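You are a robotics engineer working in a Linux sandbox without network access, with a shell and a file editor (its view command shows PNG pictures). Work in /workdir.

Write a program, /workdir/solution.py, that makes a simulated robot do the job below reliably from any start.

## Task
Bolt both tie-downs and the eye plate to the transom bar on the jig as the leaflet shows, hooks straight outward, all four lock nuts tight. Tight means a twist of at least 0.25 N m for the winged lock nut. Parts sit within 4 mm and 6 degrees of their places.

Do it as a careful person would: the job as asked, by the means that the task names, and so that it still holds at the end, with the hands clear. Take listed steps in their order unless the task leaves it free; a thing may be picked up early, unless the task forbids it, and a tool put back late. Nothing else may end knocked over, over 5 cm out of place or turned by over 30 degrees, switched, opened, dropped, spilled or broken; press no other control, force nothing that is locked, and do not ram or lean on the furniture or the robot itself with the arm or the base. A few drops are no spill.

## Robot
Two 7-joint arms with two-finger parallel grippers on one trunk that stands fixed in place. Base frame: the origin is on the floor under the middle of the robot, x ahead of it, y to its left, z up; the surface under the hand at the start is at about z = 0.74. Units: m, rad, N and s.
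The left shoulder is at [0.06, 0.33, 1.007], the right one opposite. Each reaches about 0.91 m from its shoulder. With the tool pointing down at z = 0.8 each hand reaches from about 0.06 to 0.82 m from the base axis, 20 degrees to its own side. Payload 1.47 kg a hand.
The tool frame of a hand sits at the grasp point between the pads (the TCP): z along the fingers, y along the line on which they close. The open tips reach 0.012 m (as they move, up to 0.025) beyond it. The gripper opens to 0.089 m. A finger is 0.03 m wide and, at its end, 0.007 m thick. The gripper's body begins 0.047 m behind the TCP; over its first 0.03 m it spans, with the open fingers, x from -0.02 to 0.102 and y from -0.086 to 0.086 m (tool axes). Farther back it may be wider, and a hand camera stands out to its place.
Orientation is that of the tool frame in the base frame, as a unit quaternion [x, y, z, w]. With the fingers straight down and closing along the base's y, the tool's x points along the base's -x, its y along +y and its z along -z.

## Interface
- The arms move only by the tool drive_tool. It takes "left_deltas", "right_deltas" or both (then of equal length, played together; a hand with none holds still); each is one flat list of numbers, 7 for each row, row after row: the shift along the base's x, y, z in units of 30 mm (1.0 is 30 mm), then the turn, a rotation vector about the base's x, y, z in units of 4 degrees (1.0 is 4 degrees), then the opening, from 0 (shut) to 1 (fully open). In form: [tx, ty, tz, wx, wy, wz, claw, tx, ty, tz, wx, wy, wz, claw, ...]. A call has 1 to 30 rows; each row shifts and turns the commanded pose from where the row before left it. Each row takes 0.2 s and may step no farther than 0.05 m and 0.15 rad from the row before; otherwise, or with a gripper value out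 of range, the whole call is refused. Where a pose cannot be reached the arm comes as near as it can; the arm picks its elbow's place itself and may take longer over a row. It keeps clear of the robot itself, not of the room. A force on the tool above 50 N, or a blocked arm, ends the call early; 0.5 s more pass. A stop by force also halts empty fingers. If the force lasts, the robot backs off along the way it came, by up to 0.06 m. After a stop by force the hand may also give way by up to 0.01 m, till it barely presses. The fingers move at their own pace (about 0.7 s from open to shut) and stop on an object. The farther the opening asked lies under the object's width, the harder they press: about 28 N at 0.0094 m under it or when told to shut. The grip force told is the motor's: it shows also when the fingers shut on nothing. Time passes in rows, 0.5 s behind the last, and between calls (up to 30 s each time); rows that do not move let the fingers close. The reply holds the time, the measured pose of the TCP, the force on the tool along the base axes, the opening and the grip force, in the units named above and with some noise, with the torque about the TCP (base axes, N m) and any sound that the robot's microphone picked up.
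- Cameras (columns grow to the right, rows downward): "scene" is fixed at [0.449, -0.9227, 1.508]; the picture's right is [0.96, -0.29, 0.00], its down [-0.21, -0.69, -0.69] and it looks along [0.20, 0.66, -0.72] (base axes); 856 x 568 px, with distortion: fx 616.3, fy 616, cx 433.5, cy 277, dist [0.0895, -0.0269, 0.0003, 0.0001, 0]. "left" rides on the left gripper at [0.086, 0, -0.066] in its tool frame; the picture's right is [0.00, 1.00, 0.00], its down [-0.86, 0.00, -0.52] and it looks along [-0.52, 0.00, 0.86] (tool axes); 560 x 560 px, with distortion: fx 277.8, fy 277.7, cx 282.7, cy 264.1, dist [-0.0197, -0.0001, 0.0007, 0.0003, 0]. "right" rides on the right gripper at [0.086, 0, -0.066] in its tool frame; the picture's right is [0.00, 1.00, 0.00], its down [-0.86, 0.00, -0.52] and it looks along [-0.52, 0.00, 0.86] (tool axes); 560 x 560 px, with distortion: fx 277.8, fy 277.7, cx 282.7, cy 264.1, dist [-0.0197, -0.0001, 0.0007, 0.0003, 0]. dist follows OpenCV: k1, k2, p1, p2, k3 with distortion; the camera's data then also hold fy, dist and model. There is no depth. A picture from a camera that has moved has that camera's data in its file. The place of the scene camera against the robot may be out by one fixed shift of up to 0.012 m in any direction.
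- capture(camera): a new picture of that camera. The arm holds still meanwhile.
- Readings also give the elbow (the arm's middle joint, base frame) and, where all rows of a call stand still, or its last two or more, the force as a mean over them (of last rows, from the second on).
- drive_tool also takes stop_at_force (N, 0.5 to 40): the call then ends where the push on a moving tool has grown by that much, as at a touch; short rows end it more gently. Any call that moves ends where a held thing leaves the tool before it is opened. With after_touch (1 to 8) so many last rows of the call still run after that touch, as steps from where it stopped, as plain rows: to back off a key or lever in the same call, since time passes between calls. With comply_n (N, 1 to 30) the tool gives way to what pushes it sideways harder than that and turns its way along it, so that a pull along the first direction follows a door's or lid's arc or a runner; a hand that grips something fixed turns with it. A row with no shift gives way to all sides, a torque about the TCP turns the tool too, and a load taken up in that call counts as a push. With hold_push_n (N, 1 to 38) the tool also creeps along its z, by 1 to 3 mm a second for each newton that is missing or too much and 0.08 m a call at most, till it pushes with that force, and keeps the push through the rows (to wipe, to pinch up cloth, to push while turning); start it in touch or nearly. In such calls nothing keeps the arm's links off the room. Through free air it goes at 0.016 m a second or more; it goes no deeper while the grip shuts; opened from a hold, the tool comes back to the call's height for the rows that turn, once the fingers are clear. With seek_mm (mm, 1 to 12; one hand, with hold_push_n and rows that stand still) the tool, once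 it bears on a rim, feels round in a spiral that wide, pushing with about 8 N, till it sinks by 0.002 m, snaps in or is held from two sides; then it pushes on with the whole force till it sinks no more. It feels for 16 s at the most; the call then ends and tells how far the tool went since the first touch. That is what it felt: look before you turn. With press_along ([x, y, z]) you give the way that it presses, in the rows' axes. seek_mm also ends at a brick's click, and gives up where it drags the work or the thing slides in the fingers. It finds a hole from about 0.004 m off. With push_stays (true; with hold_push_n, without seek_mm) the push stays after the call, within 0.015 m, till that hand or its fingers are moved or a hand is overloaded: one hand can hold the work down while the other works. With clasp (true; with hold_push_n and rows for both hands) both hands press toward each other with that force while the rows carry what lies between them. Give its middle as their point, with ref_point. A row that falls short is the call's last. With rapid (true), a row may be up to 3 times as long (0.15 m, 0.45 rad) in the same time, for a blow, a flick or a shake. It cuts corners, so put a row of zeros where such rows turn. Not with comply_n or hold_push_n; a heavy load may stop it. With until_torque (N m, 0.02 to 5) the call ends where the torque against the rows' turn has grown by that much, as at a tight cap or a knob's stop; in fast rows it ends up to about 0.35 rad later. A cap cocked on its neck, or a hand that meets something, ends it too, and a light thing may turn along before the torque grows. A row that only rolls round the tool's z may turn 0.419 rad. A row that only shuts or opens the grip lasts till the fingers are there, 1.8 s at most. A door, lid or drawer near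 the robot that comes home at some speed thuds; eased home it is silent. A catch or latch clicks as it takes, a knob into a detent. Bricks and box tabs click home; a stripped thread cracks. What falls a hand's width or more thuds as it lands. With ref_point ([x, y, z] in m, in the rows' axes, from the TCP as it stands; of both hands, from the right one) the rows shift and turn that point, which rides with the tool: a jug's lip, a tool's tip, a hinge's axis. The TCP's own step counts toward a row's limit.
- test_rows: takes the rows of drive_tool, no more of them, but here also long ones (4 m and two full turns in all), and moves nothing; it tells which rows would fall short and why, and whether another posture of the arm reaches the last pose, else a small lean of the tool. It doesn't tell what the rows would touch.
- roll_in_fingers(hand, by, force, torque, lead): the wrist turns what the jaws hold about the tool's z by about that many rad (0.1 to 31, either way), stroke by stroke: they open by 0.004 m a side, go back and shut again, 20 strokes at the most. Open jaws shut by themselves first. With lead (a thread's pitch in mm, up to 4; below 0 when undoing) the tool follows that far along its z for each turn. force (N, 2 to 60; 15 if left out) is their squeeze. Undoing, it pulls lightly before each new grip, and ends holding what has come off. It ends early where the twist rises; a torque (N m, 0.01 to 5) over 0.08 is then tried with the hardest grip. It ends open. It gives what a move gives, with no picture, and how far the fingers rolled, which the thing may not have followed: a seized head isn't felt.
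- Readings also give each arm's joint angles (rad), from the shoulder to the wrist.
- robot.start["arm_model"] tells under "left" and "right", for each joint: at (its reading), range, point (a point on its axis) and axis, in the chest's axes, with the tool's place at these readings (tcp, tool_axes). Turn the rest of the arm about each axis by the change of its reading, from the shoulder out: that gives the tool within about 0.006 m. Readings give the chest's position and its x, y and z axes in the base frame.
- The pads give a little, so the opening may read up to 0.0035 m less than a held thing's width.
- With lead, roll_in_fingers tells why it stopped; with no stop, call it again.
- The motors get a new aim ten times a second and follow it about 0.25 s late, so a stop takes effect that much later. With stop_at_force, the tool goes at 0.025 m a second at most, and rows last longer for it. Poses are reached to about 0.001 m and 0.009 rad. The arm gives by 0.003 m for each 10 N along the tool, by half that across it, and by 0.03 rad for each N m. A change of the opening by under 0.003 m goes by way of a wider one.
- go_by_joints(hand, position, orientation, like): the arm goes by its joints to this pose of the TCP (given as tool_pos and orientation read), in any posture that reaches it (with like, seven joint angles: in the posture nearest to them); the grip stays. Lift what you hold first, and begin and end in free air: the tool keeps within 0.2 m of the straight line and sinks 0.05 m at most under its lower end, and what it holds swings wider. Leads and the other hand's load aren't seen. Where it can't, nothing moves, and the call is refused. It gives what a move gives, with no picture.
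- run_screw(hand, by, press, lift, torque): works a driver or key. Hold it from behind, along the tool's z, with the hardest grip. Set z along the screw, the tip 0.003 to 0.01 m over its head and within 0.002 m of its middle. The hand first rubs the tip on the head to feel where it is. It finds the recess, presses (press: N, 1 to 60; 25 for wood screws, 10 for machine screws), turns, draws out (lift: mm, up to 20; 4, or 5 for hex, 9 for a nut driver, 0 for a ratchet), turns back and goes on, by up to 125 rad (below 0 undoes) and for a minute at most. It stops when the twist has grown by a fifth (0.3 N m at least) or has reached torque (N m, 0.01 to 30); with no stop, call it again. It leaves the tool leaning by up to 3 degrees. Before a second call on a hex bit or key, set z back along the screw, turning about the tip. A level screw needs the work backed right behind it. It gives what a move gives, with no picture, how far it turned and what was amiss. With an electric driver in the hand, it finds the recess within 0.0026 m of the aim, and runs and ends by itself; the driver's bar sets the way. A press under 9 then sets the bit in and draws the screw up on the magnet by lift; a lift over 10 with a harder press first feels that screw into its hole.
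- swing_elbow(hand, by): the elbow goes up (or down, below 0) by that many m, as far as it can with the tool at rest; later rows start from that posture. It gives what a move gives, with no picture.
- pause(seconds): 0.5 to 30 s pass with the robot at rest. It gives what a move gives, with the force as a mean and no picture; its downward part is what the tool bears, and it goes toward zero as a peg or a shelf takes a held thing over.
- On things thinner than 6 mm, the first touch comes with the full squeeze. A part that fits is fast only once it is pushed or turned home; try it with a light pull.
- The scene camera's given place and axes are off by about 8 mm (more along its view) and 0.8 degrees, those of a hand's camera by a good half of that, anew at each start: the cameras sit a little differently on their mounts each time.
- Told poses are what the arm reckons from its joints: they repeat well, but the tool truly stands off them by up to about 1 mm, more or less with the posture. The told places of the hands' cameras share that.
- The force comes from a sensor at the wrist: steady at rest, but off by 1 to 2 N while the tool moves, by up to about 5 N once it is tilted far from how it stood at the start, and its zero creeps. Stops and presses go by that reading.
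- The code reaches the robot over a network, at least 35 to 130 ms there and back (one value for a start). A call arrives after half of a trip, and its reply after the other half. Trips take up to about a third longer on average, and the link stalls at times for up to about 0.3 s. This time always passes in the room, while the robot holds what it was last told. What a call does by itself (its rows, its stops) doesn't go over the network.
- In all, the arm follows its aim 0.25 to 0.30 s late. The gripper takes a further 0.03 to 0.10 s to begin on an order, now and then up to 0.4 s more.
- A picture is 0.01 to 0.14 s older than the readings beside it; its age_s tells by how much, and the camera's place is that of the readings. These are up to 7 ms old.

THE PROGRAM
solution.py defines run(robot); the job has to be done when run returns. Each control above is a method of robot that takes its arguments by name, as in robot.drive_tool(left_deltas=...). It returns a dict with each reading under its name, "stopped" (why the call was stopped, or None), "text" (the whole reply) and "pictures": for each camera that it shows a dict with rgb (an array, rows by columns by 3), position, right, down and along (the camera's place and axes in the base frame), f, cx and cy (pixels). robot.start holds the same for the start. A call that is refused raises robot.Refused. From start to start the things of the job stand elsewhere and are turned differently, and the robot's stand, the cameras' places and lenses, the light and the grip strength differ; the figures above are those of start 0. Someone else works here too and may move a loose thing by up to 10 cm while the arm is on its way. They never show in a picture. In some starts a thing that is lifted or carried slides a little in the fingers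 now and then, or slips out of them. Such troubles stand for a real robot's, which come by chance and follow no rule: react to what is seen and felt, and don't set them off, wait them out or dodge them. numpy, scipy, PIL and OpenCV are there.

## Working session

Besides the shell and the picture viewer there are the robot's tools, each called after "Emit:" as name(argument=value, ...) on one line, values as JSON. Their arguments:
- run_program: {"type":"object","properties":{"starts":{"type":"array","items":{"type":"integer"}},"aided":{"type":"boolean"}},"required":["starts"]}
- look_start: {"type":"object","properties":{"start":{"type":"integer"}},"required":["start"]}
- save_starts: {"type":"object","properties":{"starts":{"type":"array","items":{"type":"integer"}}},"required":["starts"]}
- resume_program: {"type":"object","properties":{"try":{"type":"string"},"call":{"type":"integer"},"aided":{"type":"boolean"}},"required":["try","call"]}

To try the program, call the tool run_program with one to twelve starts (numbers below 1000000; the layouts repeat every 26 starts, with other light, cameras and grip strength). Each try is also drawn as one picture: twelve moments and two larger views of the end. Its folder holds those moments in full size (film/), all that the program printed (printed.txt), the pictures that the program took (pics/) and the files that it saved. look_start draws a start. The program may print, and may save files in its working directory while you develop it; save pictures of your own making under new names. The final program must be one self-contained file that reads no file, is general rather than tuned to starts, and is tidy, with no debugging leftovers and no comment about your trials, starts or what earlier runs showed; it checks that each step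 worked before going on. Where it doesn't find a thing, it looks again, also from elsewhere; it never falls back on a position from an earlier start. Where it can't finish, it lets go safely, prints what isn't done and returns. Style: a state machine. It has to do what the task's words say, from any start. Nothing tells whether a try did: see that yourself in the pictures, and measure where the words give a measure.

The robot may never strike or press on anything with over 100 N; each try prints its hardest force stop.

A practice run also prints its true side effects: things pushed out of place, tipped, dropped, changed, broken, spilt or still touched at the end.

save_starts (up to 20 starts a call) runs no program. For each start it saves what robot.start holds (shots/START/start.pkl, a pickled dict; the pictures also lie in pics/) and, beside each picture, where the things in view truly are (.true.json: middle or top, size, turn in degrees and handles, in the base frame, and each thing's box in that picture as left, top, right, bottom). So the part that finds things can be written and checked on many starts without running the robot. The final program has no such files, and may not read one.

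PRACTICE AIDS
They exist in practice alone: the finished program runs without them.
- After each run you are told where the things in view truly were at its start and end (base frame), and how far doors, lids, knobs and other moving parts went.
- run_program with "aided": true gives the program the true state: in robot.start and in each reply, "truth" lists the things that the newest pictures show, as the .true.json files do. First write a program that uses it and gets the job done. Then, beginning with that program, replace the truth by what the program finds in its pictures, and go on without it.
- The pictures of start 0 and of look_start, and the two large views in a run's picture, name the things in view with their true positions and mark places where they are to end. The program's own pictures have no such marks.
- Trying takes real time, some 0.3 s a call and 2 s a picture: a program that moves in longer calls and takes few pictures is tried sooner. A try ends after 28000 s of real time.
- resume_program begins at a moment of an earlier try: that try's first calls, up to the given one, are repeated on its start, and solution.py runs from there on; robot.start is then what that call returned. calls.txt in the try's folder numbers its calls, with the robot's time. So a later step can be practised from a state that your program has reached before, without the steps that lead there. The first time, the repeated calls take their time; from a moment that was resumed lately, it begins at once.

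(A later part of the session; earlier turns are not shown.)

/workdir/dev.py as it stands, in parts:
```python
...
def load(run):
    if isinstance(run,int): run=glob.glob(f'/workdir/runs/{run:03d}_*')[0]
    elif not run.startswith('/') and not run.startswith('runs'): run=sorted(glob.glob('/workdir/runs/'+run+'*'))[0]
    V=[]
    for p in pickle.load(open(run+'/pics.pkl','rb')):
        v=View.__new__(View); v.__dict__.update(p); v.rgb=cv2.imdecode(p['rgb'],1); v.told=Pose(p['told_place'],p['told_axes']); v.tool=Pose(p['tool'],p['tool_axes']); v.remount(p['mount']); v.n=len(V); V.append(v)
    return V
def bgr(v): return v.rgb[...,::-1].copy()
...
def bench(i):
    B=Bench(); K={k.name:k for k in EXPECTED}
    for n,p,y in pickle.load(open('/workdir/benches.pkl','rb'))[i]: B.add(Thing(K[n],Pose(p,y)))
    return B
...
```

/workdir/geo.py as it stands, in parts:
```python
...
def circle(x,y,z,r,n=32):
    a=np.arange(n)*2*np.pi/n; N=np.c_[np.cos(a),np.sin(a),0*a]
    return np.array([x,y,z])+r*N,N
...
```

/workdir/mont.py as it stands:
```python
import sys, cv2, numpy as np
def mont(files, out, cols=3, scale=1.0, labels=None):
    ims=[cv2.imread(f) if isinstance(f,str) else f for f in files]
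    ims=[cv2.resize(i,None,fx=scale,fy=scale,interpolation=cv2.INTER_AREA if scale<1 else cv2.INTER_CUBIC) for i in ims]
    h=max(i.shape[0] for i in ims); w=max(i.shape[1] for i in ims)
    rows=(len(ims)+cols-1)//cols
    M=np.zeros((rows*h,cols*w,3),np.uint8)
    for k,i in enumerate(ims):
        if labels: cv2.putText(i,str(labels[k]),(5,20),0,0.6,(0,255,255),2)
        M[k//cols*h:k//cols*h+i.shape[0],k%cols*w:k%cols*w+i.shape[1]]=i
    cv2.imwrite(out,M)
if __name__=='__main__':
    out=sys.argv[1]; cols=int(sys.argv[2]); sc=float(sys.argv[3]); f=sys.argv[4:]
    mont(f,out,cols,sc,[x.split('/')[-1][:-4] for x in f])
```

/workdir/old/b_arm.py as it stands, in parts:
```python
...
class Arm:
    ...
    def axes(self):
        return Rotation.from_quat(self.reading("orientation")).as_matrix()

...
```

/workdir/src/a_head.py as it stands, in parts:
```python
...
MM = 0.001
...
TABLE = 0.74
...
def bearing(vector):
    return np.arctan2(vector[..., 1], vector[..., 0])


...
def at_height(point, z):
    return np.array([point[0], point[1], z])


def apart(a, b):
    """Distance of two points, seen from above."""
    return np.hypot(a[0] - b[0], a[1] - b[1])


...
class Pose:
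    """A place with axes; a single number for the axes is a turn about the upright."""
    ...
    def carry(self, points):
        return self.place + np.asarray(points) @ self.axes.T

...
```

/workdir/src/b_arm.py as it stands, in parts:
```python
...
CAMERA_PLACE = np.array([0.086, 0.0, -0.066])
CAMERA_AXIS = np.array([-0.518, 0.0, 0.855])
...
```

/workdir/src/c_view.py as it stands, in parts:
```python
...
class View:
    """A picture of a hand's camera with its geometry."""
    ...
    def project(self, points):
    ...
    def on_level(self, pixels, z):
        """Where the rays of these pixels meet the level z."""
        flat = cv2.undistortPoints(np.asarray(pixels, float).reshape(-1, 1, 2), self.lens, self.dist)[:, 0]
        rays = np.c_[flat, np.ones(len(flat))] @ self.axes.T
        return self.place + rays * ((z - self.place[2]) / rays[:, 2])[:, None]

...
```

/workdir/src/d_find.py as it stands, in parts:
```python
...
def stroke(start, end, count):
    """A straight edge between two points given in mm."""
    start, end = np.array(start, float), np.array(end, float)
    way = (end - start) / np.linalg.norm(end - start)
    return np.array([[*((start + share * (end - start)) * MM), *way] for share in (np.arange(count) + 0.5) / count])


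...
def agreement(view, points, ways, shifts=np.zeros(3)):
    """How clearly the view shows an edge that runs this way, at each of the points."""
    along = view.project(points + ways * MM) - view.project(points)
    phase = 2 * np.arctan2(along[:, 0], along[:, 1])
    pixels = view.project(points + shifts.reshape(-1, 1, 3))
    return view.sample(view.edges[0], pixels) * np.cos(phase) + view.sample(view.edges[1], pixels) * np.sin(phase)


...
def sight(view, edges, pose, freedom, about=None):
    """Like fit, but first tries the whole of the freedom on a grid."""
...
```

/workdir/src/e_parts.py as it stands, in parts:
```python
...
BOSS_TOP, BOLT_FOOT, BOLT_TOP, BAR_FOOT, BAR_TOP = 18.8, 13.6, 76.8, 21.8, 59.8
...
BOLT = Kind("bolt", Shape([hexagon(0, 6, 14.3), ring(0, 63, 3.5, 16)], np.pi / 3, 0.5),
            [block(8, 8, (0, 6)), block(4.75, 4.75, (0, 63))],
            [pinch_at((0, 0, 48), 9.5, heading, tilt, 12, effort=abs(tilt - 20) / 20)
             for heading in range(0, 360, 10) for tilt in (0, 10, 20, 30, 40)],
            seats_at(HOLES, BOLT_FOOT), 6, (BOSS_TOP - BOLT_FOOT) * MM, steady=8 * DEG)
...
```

View /workdir/view/a.png

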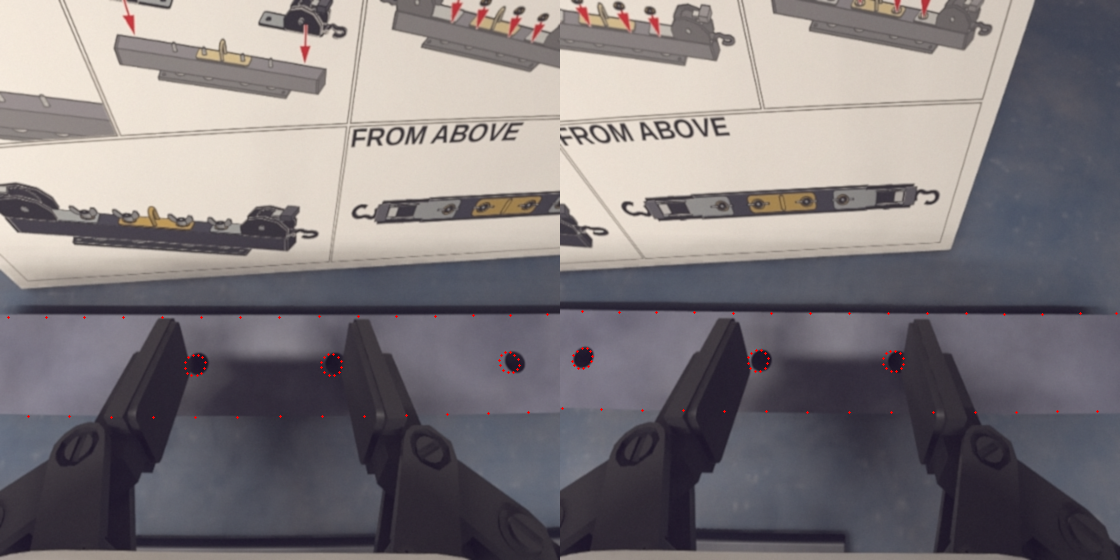

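```bash
cd /workdir; python3 - <<'E'
import json,glob
for i in (0,21,24,3,13):
    seen={}
    for f in glob.glob(f'shots/{i}/**/*.true.json',recursive=True):
        T=json.load(open(f)); T=T['things'] if isinstance(T,dict) else T
        for t in T: seen[t['name']]=t
    for n,t in seen.items():
        if not any(k in n for k in('bolt','washer','nut','tie','eye','peg','bar')): print(i,{k:v for k,v in t.items() if k not in('box',)})
E
grep -h "bar None" runs/029*/log.txt runs/028*/log.txt | cut -c1-140 | awk '{print $(NF-4),$(NF-3),$(NF-1)}' | sort -u | paste -sd' '
```

```text
(577.5 63.7 y30.0 (655.9 -385.0 y45.0 (748.9 113.3 y94.4 (754.4 172.7 y92.5 (754.9 173.0 y92.5 (760.1 132.7 y94.4 (761.5 261.6 y90.0 (762.5 -176.0 y90.0 (762.6 -176.7 y90.0 (767.4 -82.3 y82.0 (768.1 -170.8 y84.8 (769.1 -124.5 y83.2 (780.0 -563.4 y89.6 (780.0 -563.4 y89.7 (780.2 -522.2 y89.8 (783.0 -408.2 y-0.1 (786.1 -356.8 y29.9 (787.4 -290.9 y60.0 (803.1 -170.9 y60.0 (807.0 -248.2 y86.8 (809.5 -176.3 y85.0 (810.1 -176.8 y84.9 (811.2 -129.7 y89.9 (811.4 -130.9 y90.0 (812.0 -183.4 y84.9 (835.2 -229.7 y44.9 (858.9 -259.2 y30.0 (861.4 -226.6 y-0.1
```

View /workdir/runs/029_start151/film.png

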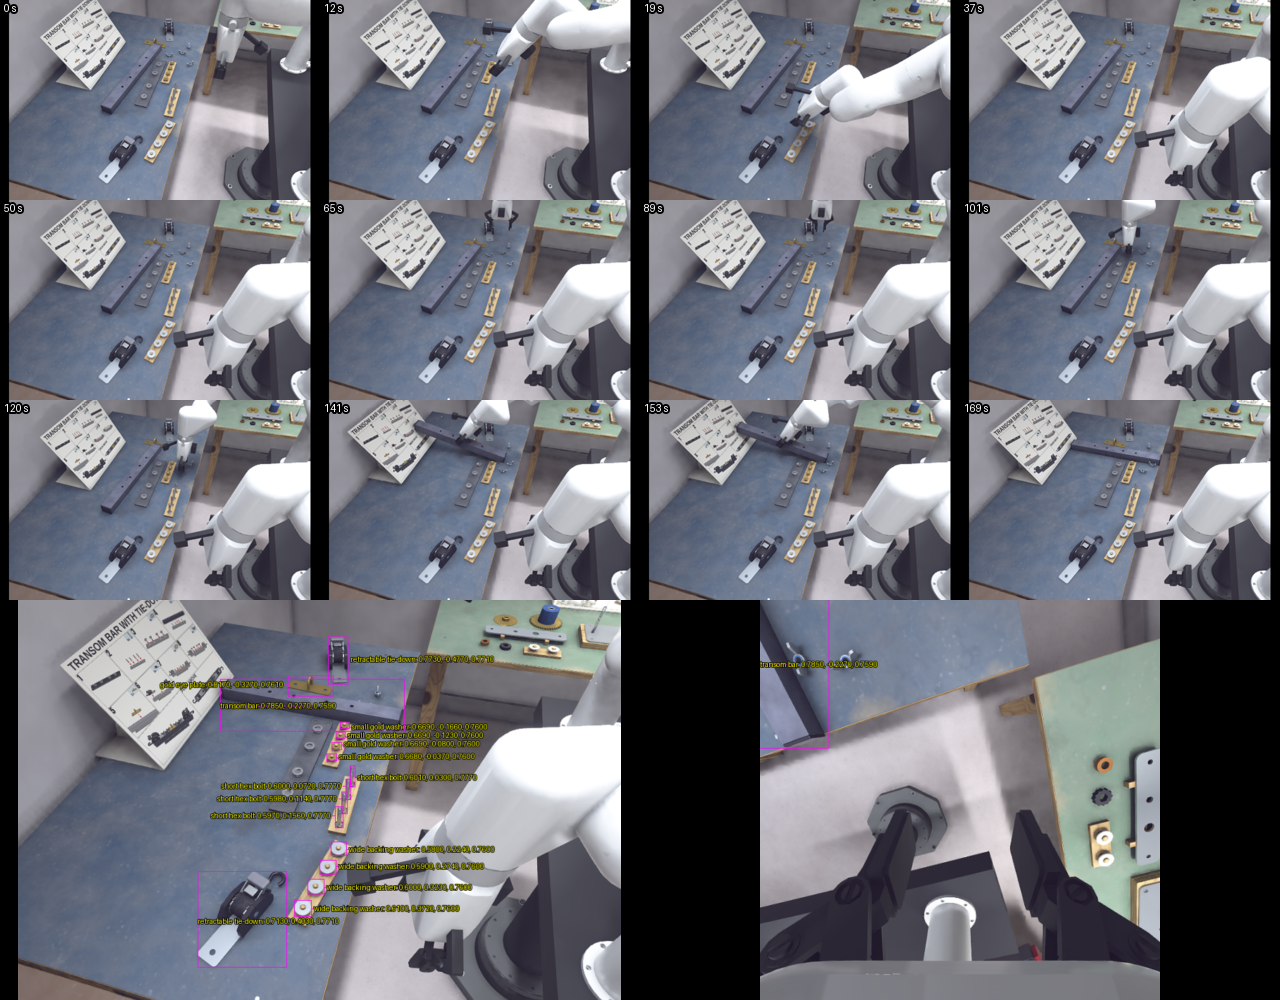

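```bash
cd /workdir; sed -n 1,18p src/d_find.py; sed -n 36,64p src/d_find.py; sed -n 100,190p src/d_find.py; sed -n '/----- gold washer 0/,/lifted/p' runs/029_start141/log.txt | grep -E "hover|down|grip" | cut -c1-150;  sed -n '/SETBACK ALIGN/,/TIGHT/p' runs/029_start143/log.txt | grep -E -e "-----|down|grip|lifted" | cut -c1-150 | head -14
```

```text
# ---------------------------------------------------------------- finding things by their edges

LAYER = 3 * MM


def ring(x, z, radius, count=20, arc=(0, 360)):
    """A level circle round (x, 0, z), in mm, as rows of a point and the edge's direction there."""
    angles = (arc[0] + (np.arange(count) + 0.5) / count * (arc[1] - arc[0])) * DEG
    return np.array([[*((radius * unit(a) + [x, 0, z]) * MM), *unit(a + np.pi / 2)] for a in angles])


def stroke(start, end, count):
    """A straight edge between two points given in mm."""
    start, end = np.array(start, float), np.array(end, float)
    way = (end - start) / np.linalg.norm(end - start)
    return np.array([[*((start + share * (end - start)) * MM), *way] for share in (np.arange(count) + 0.5) / count])




class Shape:
    """A thing's edges in its own frame, and the turn after which they repeat.

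    A sweep has to score it at least this high; the contrasts tell it from things with like edges.
    """

    def __init__(self, edges, period, least, contrasts=()):
        self.edges, self.period, self.least, self.contrasts = np.vstack(edges), period, least, contrasts
        self.span = np.hypot(*self.edges[:, :2].T).max()
        self.top = self.edges[self.edges[:, 2] == self.edges[:, 2].max()]

    def laid(self, pose):
        """The shape at a pose over a level; leaning, it has its edges sorted into layers."""
        if pose.axes[2, 2] == 1:
            return self
        edges = carried(pose, self.edges)
        edges[:, 2] = np.round(edges[:, 2] / LAYER) * LAYER
        return Shape([edges], 2 * np.pi, self.least)

    def looks_right(self, views, pose):
        for lighter, darker, least in self.contrasts:
            steps = np.array([view.tone(pose.carry(lighter[:, :3])) - view.tone(pose.carry(darker[:, :3]))
                              for view in views])
            if np.isnan(steps).all() or np.nanmedian(steps) < least:
                return False
        return True



def agreement(view, points, ways, shifts=np.zeros(3)):
    """How clearly the view shows an edge that runs this way, at each of the points."""
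    along = view.project(points + ways * MM) - view.project(points)
    phase = 2 * np.arctan2(along[:, 0], along[:, 1])
    pixels = view.project(points + shifts.reshape(-1, 1, 3))
    return view.sample(view.edges[0], pixels) * np.cos(phase) + view.sample(view.edges[1], pixels) * np.sin(phase)


def find_edges(view, points, ways, reach):
    """Looks across each edge for the strongest step near it: pixels, their normals, visible, found."""
    pixels = view.project(points)
    along = view.project(points + ways * MM) - pixels
    normals = along[:, ::-1] * [1, -1] / (np.linalg.norm(along, axis=1, keepdims=True) + 1e-9)
    steps = np.arange(-reach - 1, reach + 1.01, 0.5)
    profile = view.sample(view.colours, pixels[:, None] + steps[:, None] * normals[:, None])
    slope = np.linalg.norm(profile[:, 2:] - profile[:, :-2], axis=2)
    inner = slope[:, 1:-1]
    peaks = np.where((inner >= slope[:, :-2]) & (inner >= slope[:, 2:]), inner, 0)
    best = (peaks / (1 + (steps[2:-2] / reach) ** 2)).argmax(1)
    rows = np.arange(len(best))
    offset = steps[2:-2][best] + 0.5 * crest(slope[rows, best], inner[rows, best], slope[rows, best + 2])
    visible = view.sees(points)
    distinct = peaks[rows, best] > 0.05 * np.minimum(profile.mean((1, 2)) + 0.12, 0.5)
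    return pixels + normals * offset[:, None], normals, visible, visible & distinct


def fit(views, edges, pose, freedom, reaches=(4, 2, 1.5), about=None):
    """Moves the pose until the edges lie on those of the views.

    freedom tells how far the pose may be off, along and about its own axes or those of the pose about.
    Returns the pose, and the share of the visible edge points that the views confirm.
    """
    freedom = np.asarray(freedom, float)
    free = freedom > 0
    about = about or pose
    inside = about.inverse @ pose
    change = np.zeros(free.sum() + 3 * len(views))

    def posed(change):
        step = np.zeros(6)
        step[free] = change[:free.sum()] * freedom[free]
        return about @ Pose(step[:3], turn(step[3:])) @ inside

    def placed(change):
        points = posed(change).carry(edges[:, :3])
        return [points + slack * 0.5 * MM * (len(views) > 1) for slack in change[free.sum():].reshape(-1, 3)]

    def misses(change, found):
        return np.concatenate([((view.project(points[ok]) - pixels[ok]) * normals[ok]).sum(1)
                               for view, points, (pixels, normals, _, ok) in zip(views, placed(change), found)])

    for reach in reaches:
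        ways = edges[:, 3:] @ posed(change).axes.T
        found = [find_edges(view, points, ways, reach) for view, points in zip(views, placed(change))]
        softness = 0.25 * reach
        change = least_squares(lambda trial: np.r_[misses(trial, found), 0.3 * trial], change,
                               loss="cauchy", f_scale=softness, max_nfev=12).x
    visible = sum(int(seen.sum()) for _, _, seen, _ in found)
    return posed(change), (np.abs(misses(change, found)) < 0.7).sum() / max(visible, 0.5 * len(edges))


def sight(view, edges, pose, freedom, about=None):
    """Like fit, but first tries the whole of the freedom on a grid."""
    about = about or pose
    inside = about.inverse @ pose
    shown = view.showing(edges, pose)
    if len(shown) < 6:
        return pose, 0.0
    points, ways = inside.carry(shown[:, :3]), shown[:, 3:] @ inside.axes.T
    pitch = 1.5 * np.median(np.linalg.norm(about.carry(points) - view.place, axis=1)) / view.lens[0, 0]
    steps = [pitch] * 3 + [pitch / np.percentile(np.linalg.norm(np.cross(points, axis), axis=1), 80) for axis in np.eye(3)]
    ticks = [np.linspace(-span, span, 1 + 2 * round(span / step)) if span > step else [0.0]
             for span, step in zip(freedom, steps)]
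    shifts = np.array(list(product(*ticks[:3])))
    best = (-np.inf, pose)
    for angles in product(*ticks[3:]):
        turned = about @ Pose((0, 0, 0), turn(angles))
        scores = agreement(view, turned.carry(points), ways @ turned.axes.T, shifts @ about.axes.T).mean(1)
        if scores.max() > best[0]:
            best = (scores.max(), about @ Pose(shifts[scores.argmax()], turn(angles)) @ inside)
    return fit([view], edges, best[1], freedom, (2.5, 1.5), Pose(best[1].carry(pose.inverse.carry(about.place)), about.axes))


def on_level(shift, angle=0.0):
    """The freedom of a thing that stands on something level."""
    return shift, shift, 0, 0, 0, angle


ON_LEVEL = on_level(5 * MM, 5 * DEG)
[483 906s] hover (658.4 -424.1 740.0 y124.8 t0.0) (658.7 -423.5 740.0 y124.8 t0.0) 0.85 TRUE[-0.7 -1.5  0. ] y-12.8 t0
[487 912s] down [ 0.26 -0.39 -0.55]
[489 914s] grip 21.20 24.00 [1.4 0.8 2.3] 0.5
[503 944s] hover (657.8 -424.2 740.0 y134.0 t0.0) (658.8 -423.4 740.0 y134.0 t0.0) 0.77 TRUE[-0.8 -1.6  0. ] y-18.0 t0
[507 950s] down [ 0.26 -0.6  -0.75]
[509 953s] grip 20.40 24.00 [0.5 0.7 2.3] 1.0
[523 983s] hover (658.5 -424.4 740.0 y142.4 t0.0) (659.6 -423.7 740.0 y142.4 t0.0) 0.79 TRUE[-1.6 -1.3  0. ] y-24.4 t0
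[527 989s] down [-0.1  -0.63 -0.85]
[529 991s] grip 23.20 24.00 [0.7 0.5 0. ] 5.4
[564 987s] ----- wing nut None right (9.6 19.1 21.8 y65.0 t80.0) 5.72 (594.1 -456.4 745.6 y-171.2 t30.0)
[570 1000s] down [-0.4  -0.37 -2.79]
[572 1003s] grip 38.10 46.00 [0.4 3.4 3.9] 1.0
[583 1021s] ----- wing nut None right (5.1 17.9 15.0 y-106.0 t60.0) 5.82 (655.3 -513.4 747.6 y136.2 t25.0)
[590 1040s] down [ 0.25 -0.31 -2.9 ]
[592 1042s] grip 43.50 46.00 [-0.3 -0.3  5.2] 17.1
[604 1063s] ----- wing nut None right (4.5 15.8 18.4 y74.0 t80.0) 5.85 (586.0 -456.3 747.5 y-179.6 t30.0)
[611 1080s] down [-0.06 -0.09 -2.85]
[613 1082s] grip 44.00 46.00 [1.8 0.7 2.1] 20.7
[615 1084s] lifted 44.00 TRUE?
[617 1094s] set down (586.2 -456.6 745.1 y-179.7 t29.9) [ 0.9  0.9 -1.2]
[628 1117s] ----- wing nut 0 right (-0.7 0.0 30.0 y180.0 t10.0) 1.99 (735.2 -185.9 804.8 y-110.0 t0.0)
[634 1131s] down [-0.22 -0.31  0.24]
[635 1132s] grip 17.50 17.00 [ 0.9  0.9 -0.5] 27.7
```

```bash
cd /workdir; export OMP_NUM_THREADS=1; cat > t.py <<'E'
from dev import *
ims=[]
for i in range(0,26,2):
    s=pickle.load(open(f'shots/{i}/start.pkl','rb')); p=s['pictures']['scene']
    v=View(p,np.zeros(6),Pose((0,0,0)),0); im=bgr(v)
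    for x,c in((1.0,(0,0,255)),(1.05,(0,255,0))):
        for q in v.project(np.array([(x,y,TABLE) for y in np.arange(-.7,.6,.02)])): cv2.circle(im,tuple(int(a) for a in np.clip(q,-999,9999)),2,c,-1)
    c=np.clip(v.project(np.array([1.0,-.05,TABLE+.03])),[200,130],[656,438]).astype(int)
    ims.append(im[c[1]-130:c[1]+130,c[0]-200:c[0]+200])
cv2.imwrite('view/a.png',np.vstack([np.hstack(ims[k:k+4]) for k in (0,4,8)]))
E
python3 t.py
```

```text
(no output)
```

View /workdir/view/a.png

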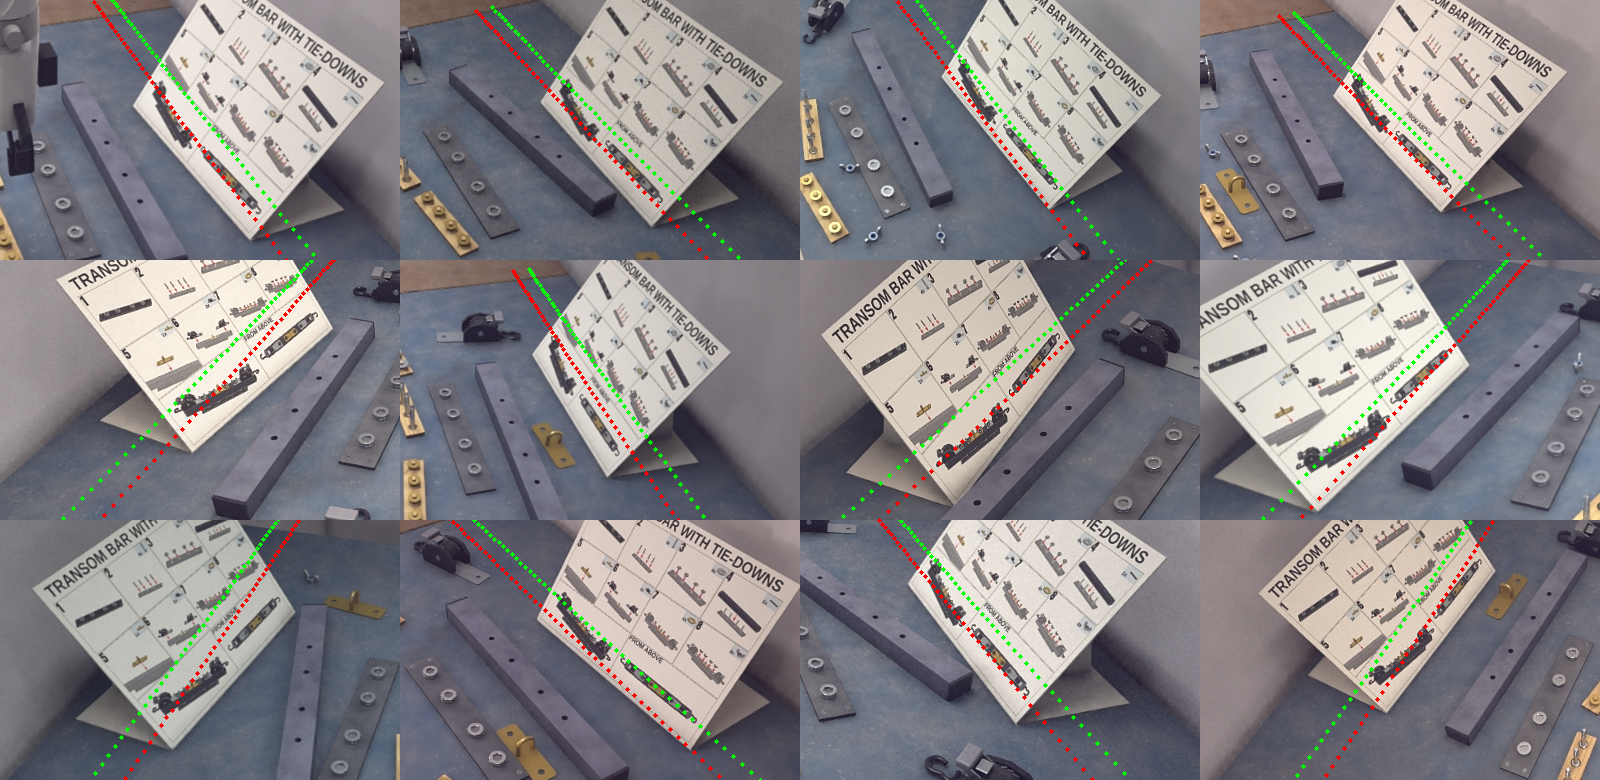

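```bash
cd /workdir; export OMP_NUM_THREADS=1; cat > t.py <<'E'
from dev import *
for i in range(26):
    s=pickle.load(open(f'shots/{i}/start.pkl','rb')); p=s['pictures']['scene']
    v=View(p,np.zeros(6),Pose((0,0,0)),0); g=v.rgb.astype(float).min(2)
    c=v.project(np.array([1.06,-.02,TABLE+.12])).astype(int)
    th=0.75*np.percentile(g[c[1]-15:c[1]+15,c[0]-15:c[0]+15],70)
    m=cv2.morphologyEx((g>th).astype(np.uint8),cv2.MORPH_CLOSE,np.ones((5,5),np.uint8)); m=cv2.morphologyEx(m,cv2.MORPH_OPEN,np.ones((3,3),np.uint8))
    n,L=cv2.connectedComponents(m); k=np.bincount(L[c[1]-15:c[1]+15,c[0]-15:c[0]+15].ravel())[1:].argmax()+1
    h=cv2.convexHull(np.argwhere(L==k)[:,::-1].astype(np.int32)); q=cv2.approxPolyDP(h,12,True)[:,0]
    P=v.on_level(q,TABLE); o=np.argsort(P[:,0]); B=bench(i); H=np.vstack([t.hull for t in B.things]); H=H[np.abs(H[:,1])<.3]
    F=P[o[:2]]; F=F[np.argsort(F[:,1])]
    # top corner: in the vertical plane through a foot corner, square to the foot line
    d=(F[1]-F[0])/np.linalg.norm(F[1]-F[0]); tops=[]
    for T in P[o[2:]]:
        r=T-v.place; 
        tops.append([np.round(v.place+r*((f-v.place)@d)/(r@d)-f,2)[[0,2]].tolist() for f in F])
    print(i,len(q),np.round(F[:,:2],3).tolist(),'things to',round(H[:,0].max(),3), tops if i<4 else '')
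E
python3 t.py
```

```text
0 4 [[0.973, -0.315], [0.925, 0.104]] things to 0.832 [[[-0.17, 0.49], [0.15, 0.27]], [[0.15, 0.26], [0.72, -0.13]]]
1 5 [[0.949, -0.244], [0.982, 0.179]] things to 0.912 [[[-0.28, 0.6], [-0.08, 0.43]], [[0.37, 0.2], [1.05, -0.28]], [[0.14, 0.55], [0.66, 0.33]]]
2 4 [[0.962, -0.296], [0.958, 0.124]] things to 0.904 [[[0.15, 0.26], [0.77, -0.14]], [[-0.2, 0.49], [0.15, 0.27]]]
3 4 [[0.951, -0.346], [0.92, 0.072]] things to 0.89 [[[-0.15, 0.45], [0.14, 0.27]], [[0.15, 0.27], [0.66, -0.04]]]
4 4 [[0.998, -0.246], [0.979, 0.182]] things to 0.831 
5 4 [[0.888, -0.3], [0.911, 0.119]] things to 0.842 
6 5 [[0.961, -0.262], [0.952, 0.155]] things to 0.871 
7 5 [[0.929, -0.3], [0.893, 0.118]] things to 0.867 
8 4 [[0.883, -0.352], [0.958, 0.063]] things to 0.842 
9 6 [[0.943, -0.245], [0.982, 0.199]] things to 0.868 
10 4 [[0.926, -0.267], [0.916, 0.151]] things to 0.938 
11 4 [[0.961, -0.23], [0.982, 0.191]] things to 0.875 
12 5 [[0.975, -0.242], [0.941, 0.173]] things to 0.933 
13 4 [[0.96, -0.231], [0.95, 0.183]] things to 0.921 
14 4 [[0.945, -0.199], [0.991, 0.221]] things to 0.887 
15 4 [[1.006, -0.399], [0.942, 0.018]] things to 0.88 
16 4 [[0.892, -0.241], [0.964, 0.161]] things to 0.877 
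17 4 [[0.961, -0.397], [0.95, 0.032]] things to 0.877 
18 5 [[0.999, -0.306], [0.969, 0.122]] things to 0.941 
19 4 [[0.957, -0.207], [0.928, 0.217]] things to 0.863 
20 4 [[0.959, -0.187], [0.954, 0.237]] things to 0.914 
21 4 [[0.978, -0.294], [0.993, 0.124]] things to 0.892 
22 5 [[0.934, -0.349], [0.969, 0.075]] things to 0.909 
23 7 [[0.933, -0.214], [0.949, 0.188]] things to 0.893 
24 4 [[1.02, -0.373], [0.986, 0.036]] things to 0.951 
25 7 [[0.914, -0.19], [0.944, 0.207]] things to 0.898 
```

```bash
cd /workdir; export OMP_NUM_THREADS=1; cat > t.py <<'E'
from dev import *
import multiprocessing as mp
def job(d):
    V=load(d); out=[]
    for v in V:
        if not v.tag.endswith('check_bolt') or not v.truth: continue
        aim=v.on_level(v.project(v.tool.carry(CAMERA_PLACE+CAMERA_AXIS*0.175))[None],TABLE+0.0766)[0]
        bolts=[t for t in v.truth if 'bolt' in t['name'] and np.hypot(*(np.array(t['centre'])-aim)[:2])<0.012 and t['tilt']<15 and t['centre'][2]>.78]
        pose=Pose(at_height(np.array(bolts[0]['centre']) if bolts else np.array([.6839,-.2344,0]),TABLE+BOLT_FOOT*MM))
        if not bolts and '147' not in d: continue
        s1=sight(v,BOLT.shape.top,pose,on_level(4.5*MM))
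        pose=Pose(pose.place,bearing(v.place-pose.place))
        E=np.vstack([BOLT.shape.top]+[stroke((0,y,25),(0,y,60),8) for y in(-4.75,4.75)])
        s2=sight(v,E,pose,on_level(4.5*MM))
        P=s2[0].carry(E[:,:3]); a=agreement(v,P,E[:,3:]@s2[0].axes.T).mean()
        out.append((bool(bolts),bolts[0]['tilt'] if bolts else -1,s1[1],s2[1],a,apart(s2[0].place,pose.place)/MM,d[-3:]))
    return out
with mp.Pool(2) as p: R=sum(p.map(job,sorted(glob.glob('runs/029*')+glob.glob('runs/028*'))),[])
T=np.array([r[1:6] for r in R if r[0]]); print(len(T)); print(np.percentile(T,[0,2,5,10,25,50],axis=0).round(2)); print(np.percentile(T[:,4],[90,98,100]))
print([tuple(np.round(r[2:6],2).tolist()) for r in R if not r[0]])
E
time python3 t.py
```

```text
275
[[0.   0.25 0.28 0.2  0.06]
 [0.   0.44 0.44 0.31 0.22]
 [0.   0.5  0.5  0.36 0.35]
 [0.   0.56 0.53 0.43 0.43]
 [0.   0.69 0.69 0.52 0.72]
 [0.   0.88 0.81 0.62 1.12]]
[2.3388 5.4121 6.5618]
[(0.12, 0.31, 0.14, 5.27), (0.44, 0.22, 0.22, 6.74), (0.06, 0.09, 0.02, 5.48), (0.19, 0.25, 0.13, 4.82), (0.62, 0.47, 0.18, 1.25), (0.56, 0.22, 0.1, 3.82), (0.69, 0.44, 0.24, 1.05), (0.06, 0.19, -0.05, 5.2), (0.31, 0.25, 0.16, 5.44), (0.38, 0.44, 0.27, 4.46), (0.19, 0.12, -0.0, 2.25), (0.69, 0.28, 0.12, 4.18), (0.62, 0.47, 0.17, 3.96), (0.19, 0.12, -0.04, 5.92), (0.56, 0.38, 0.11, 3.78)]
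real	0m22.929s
user	0m37.121s
sys	0m4.499s
```

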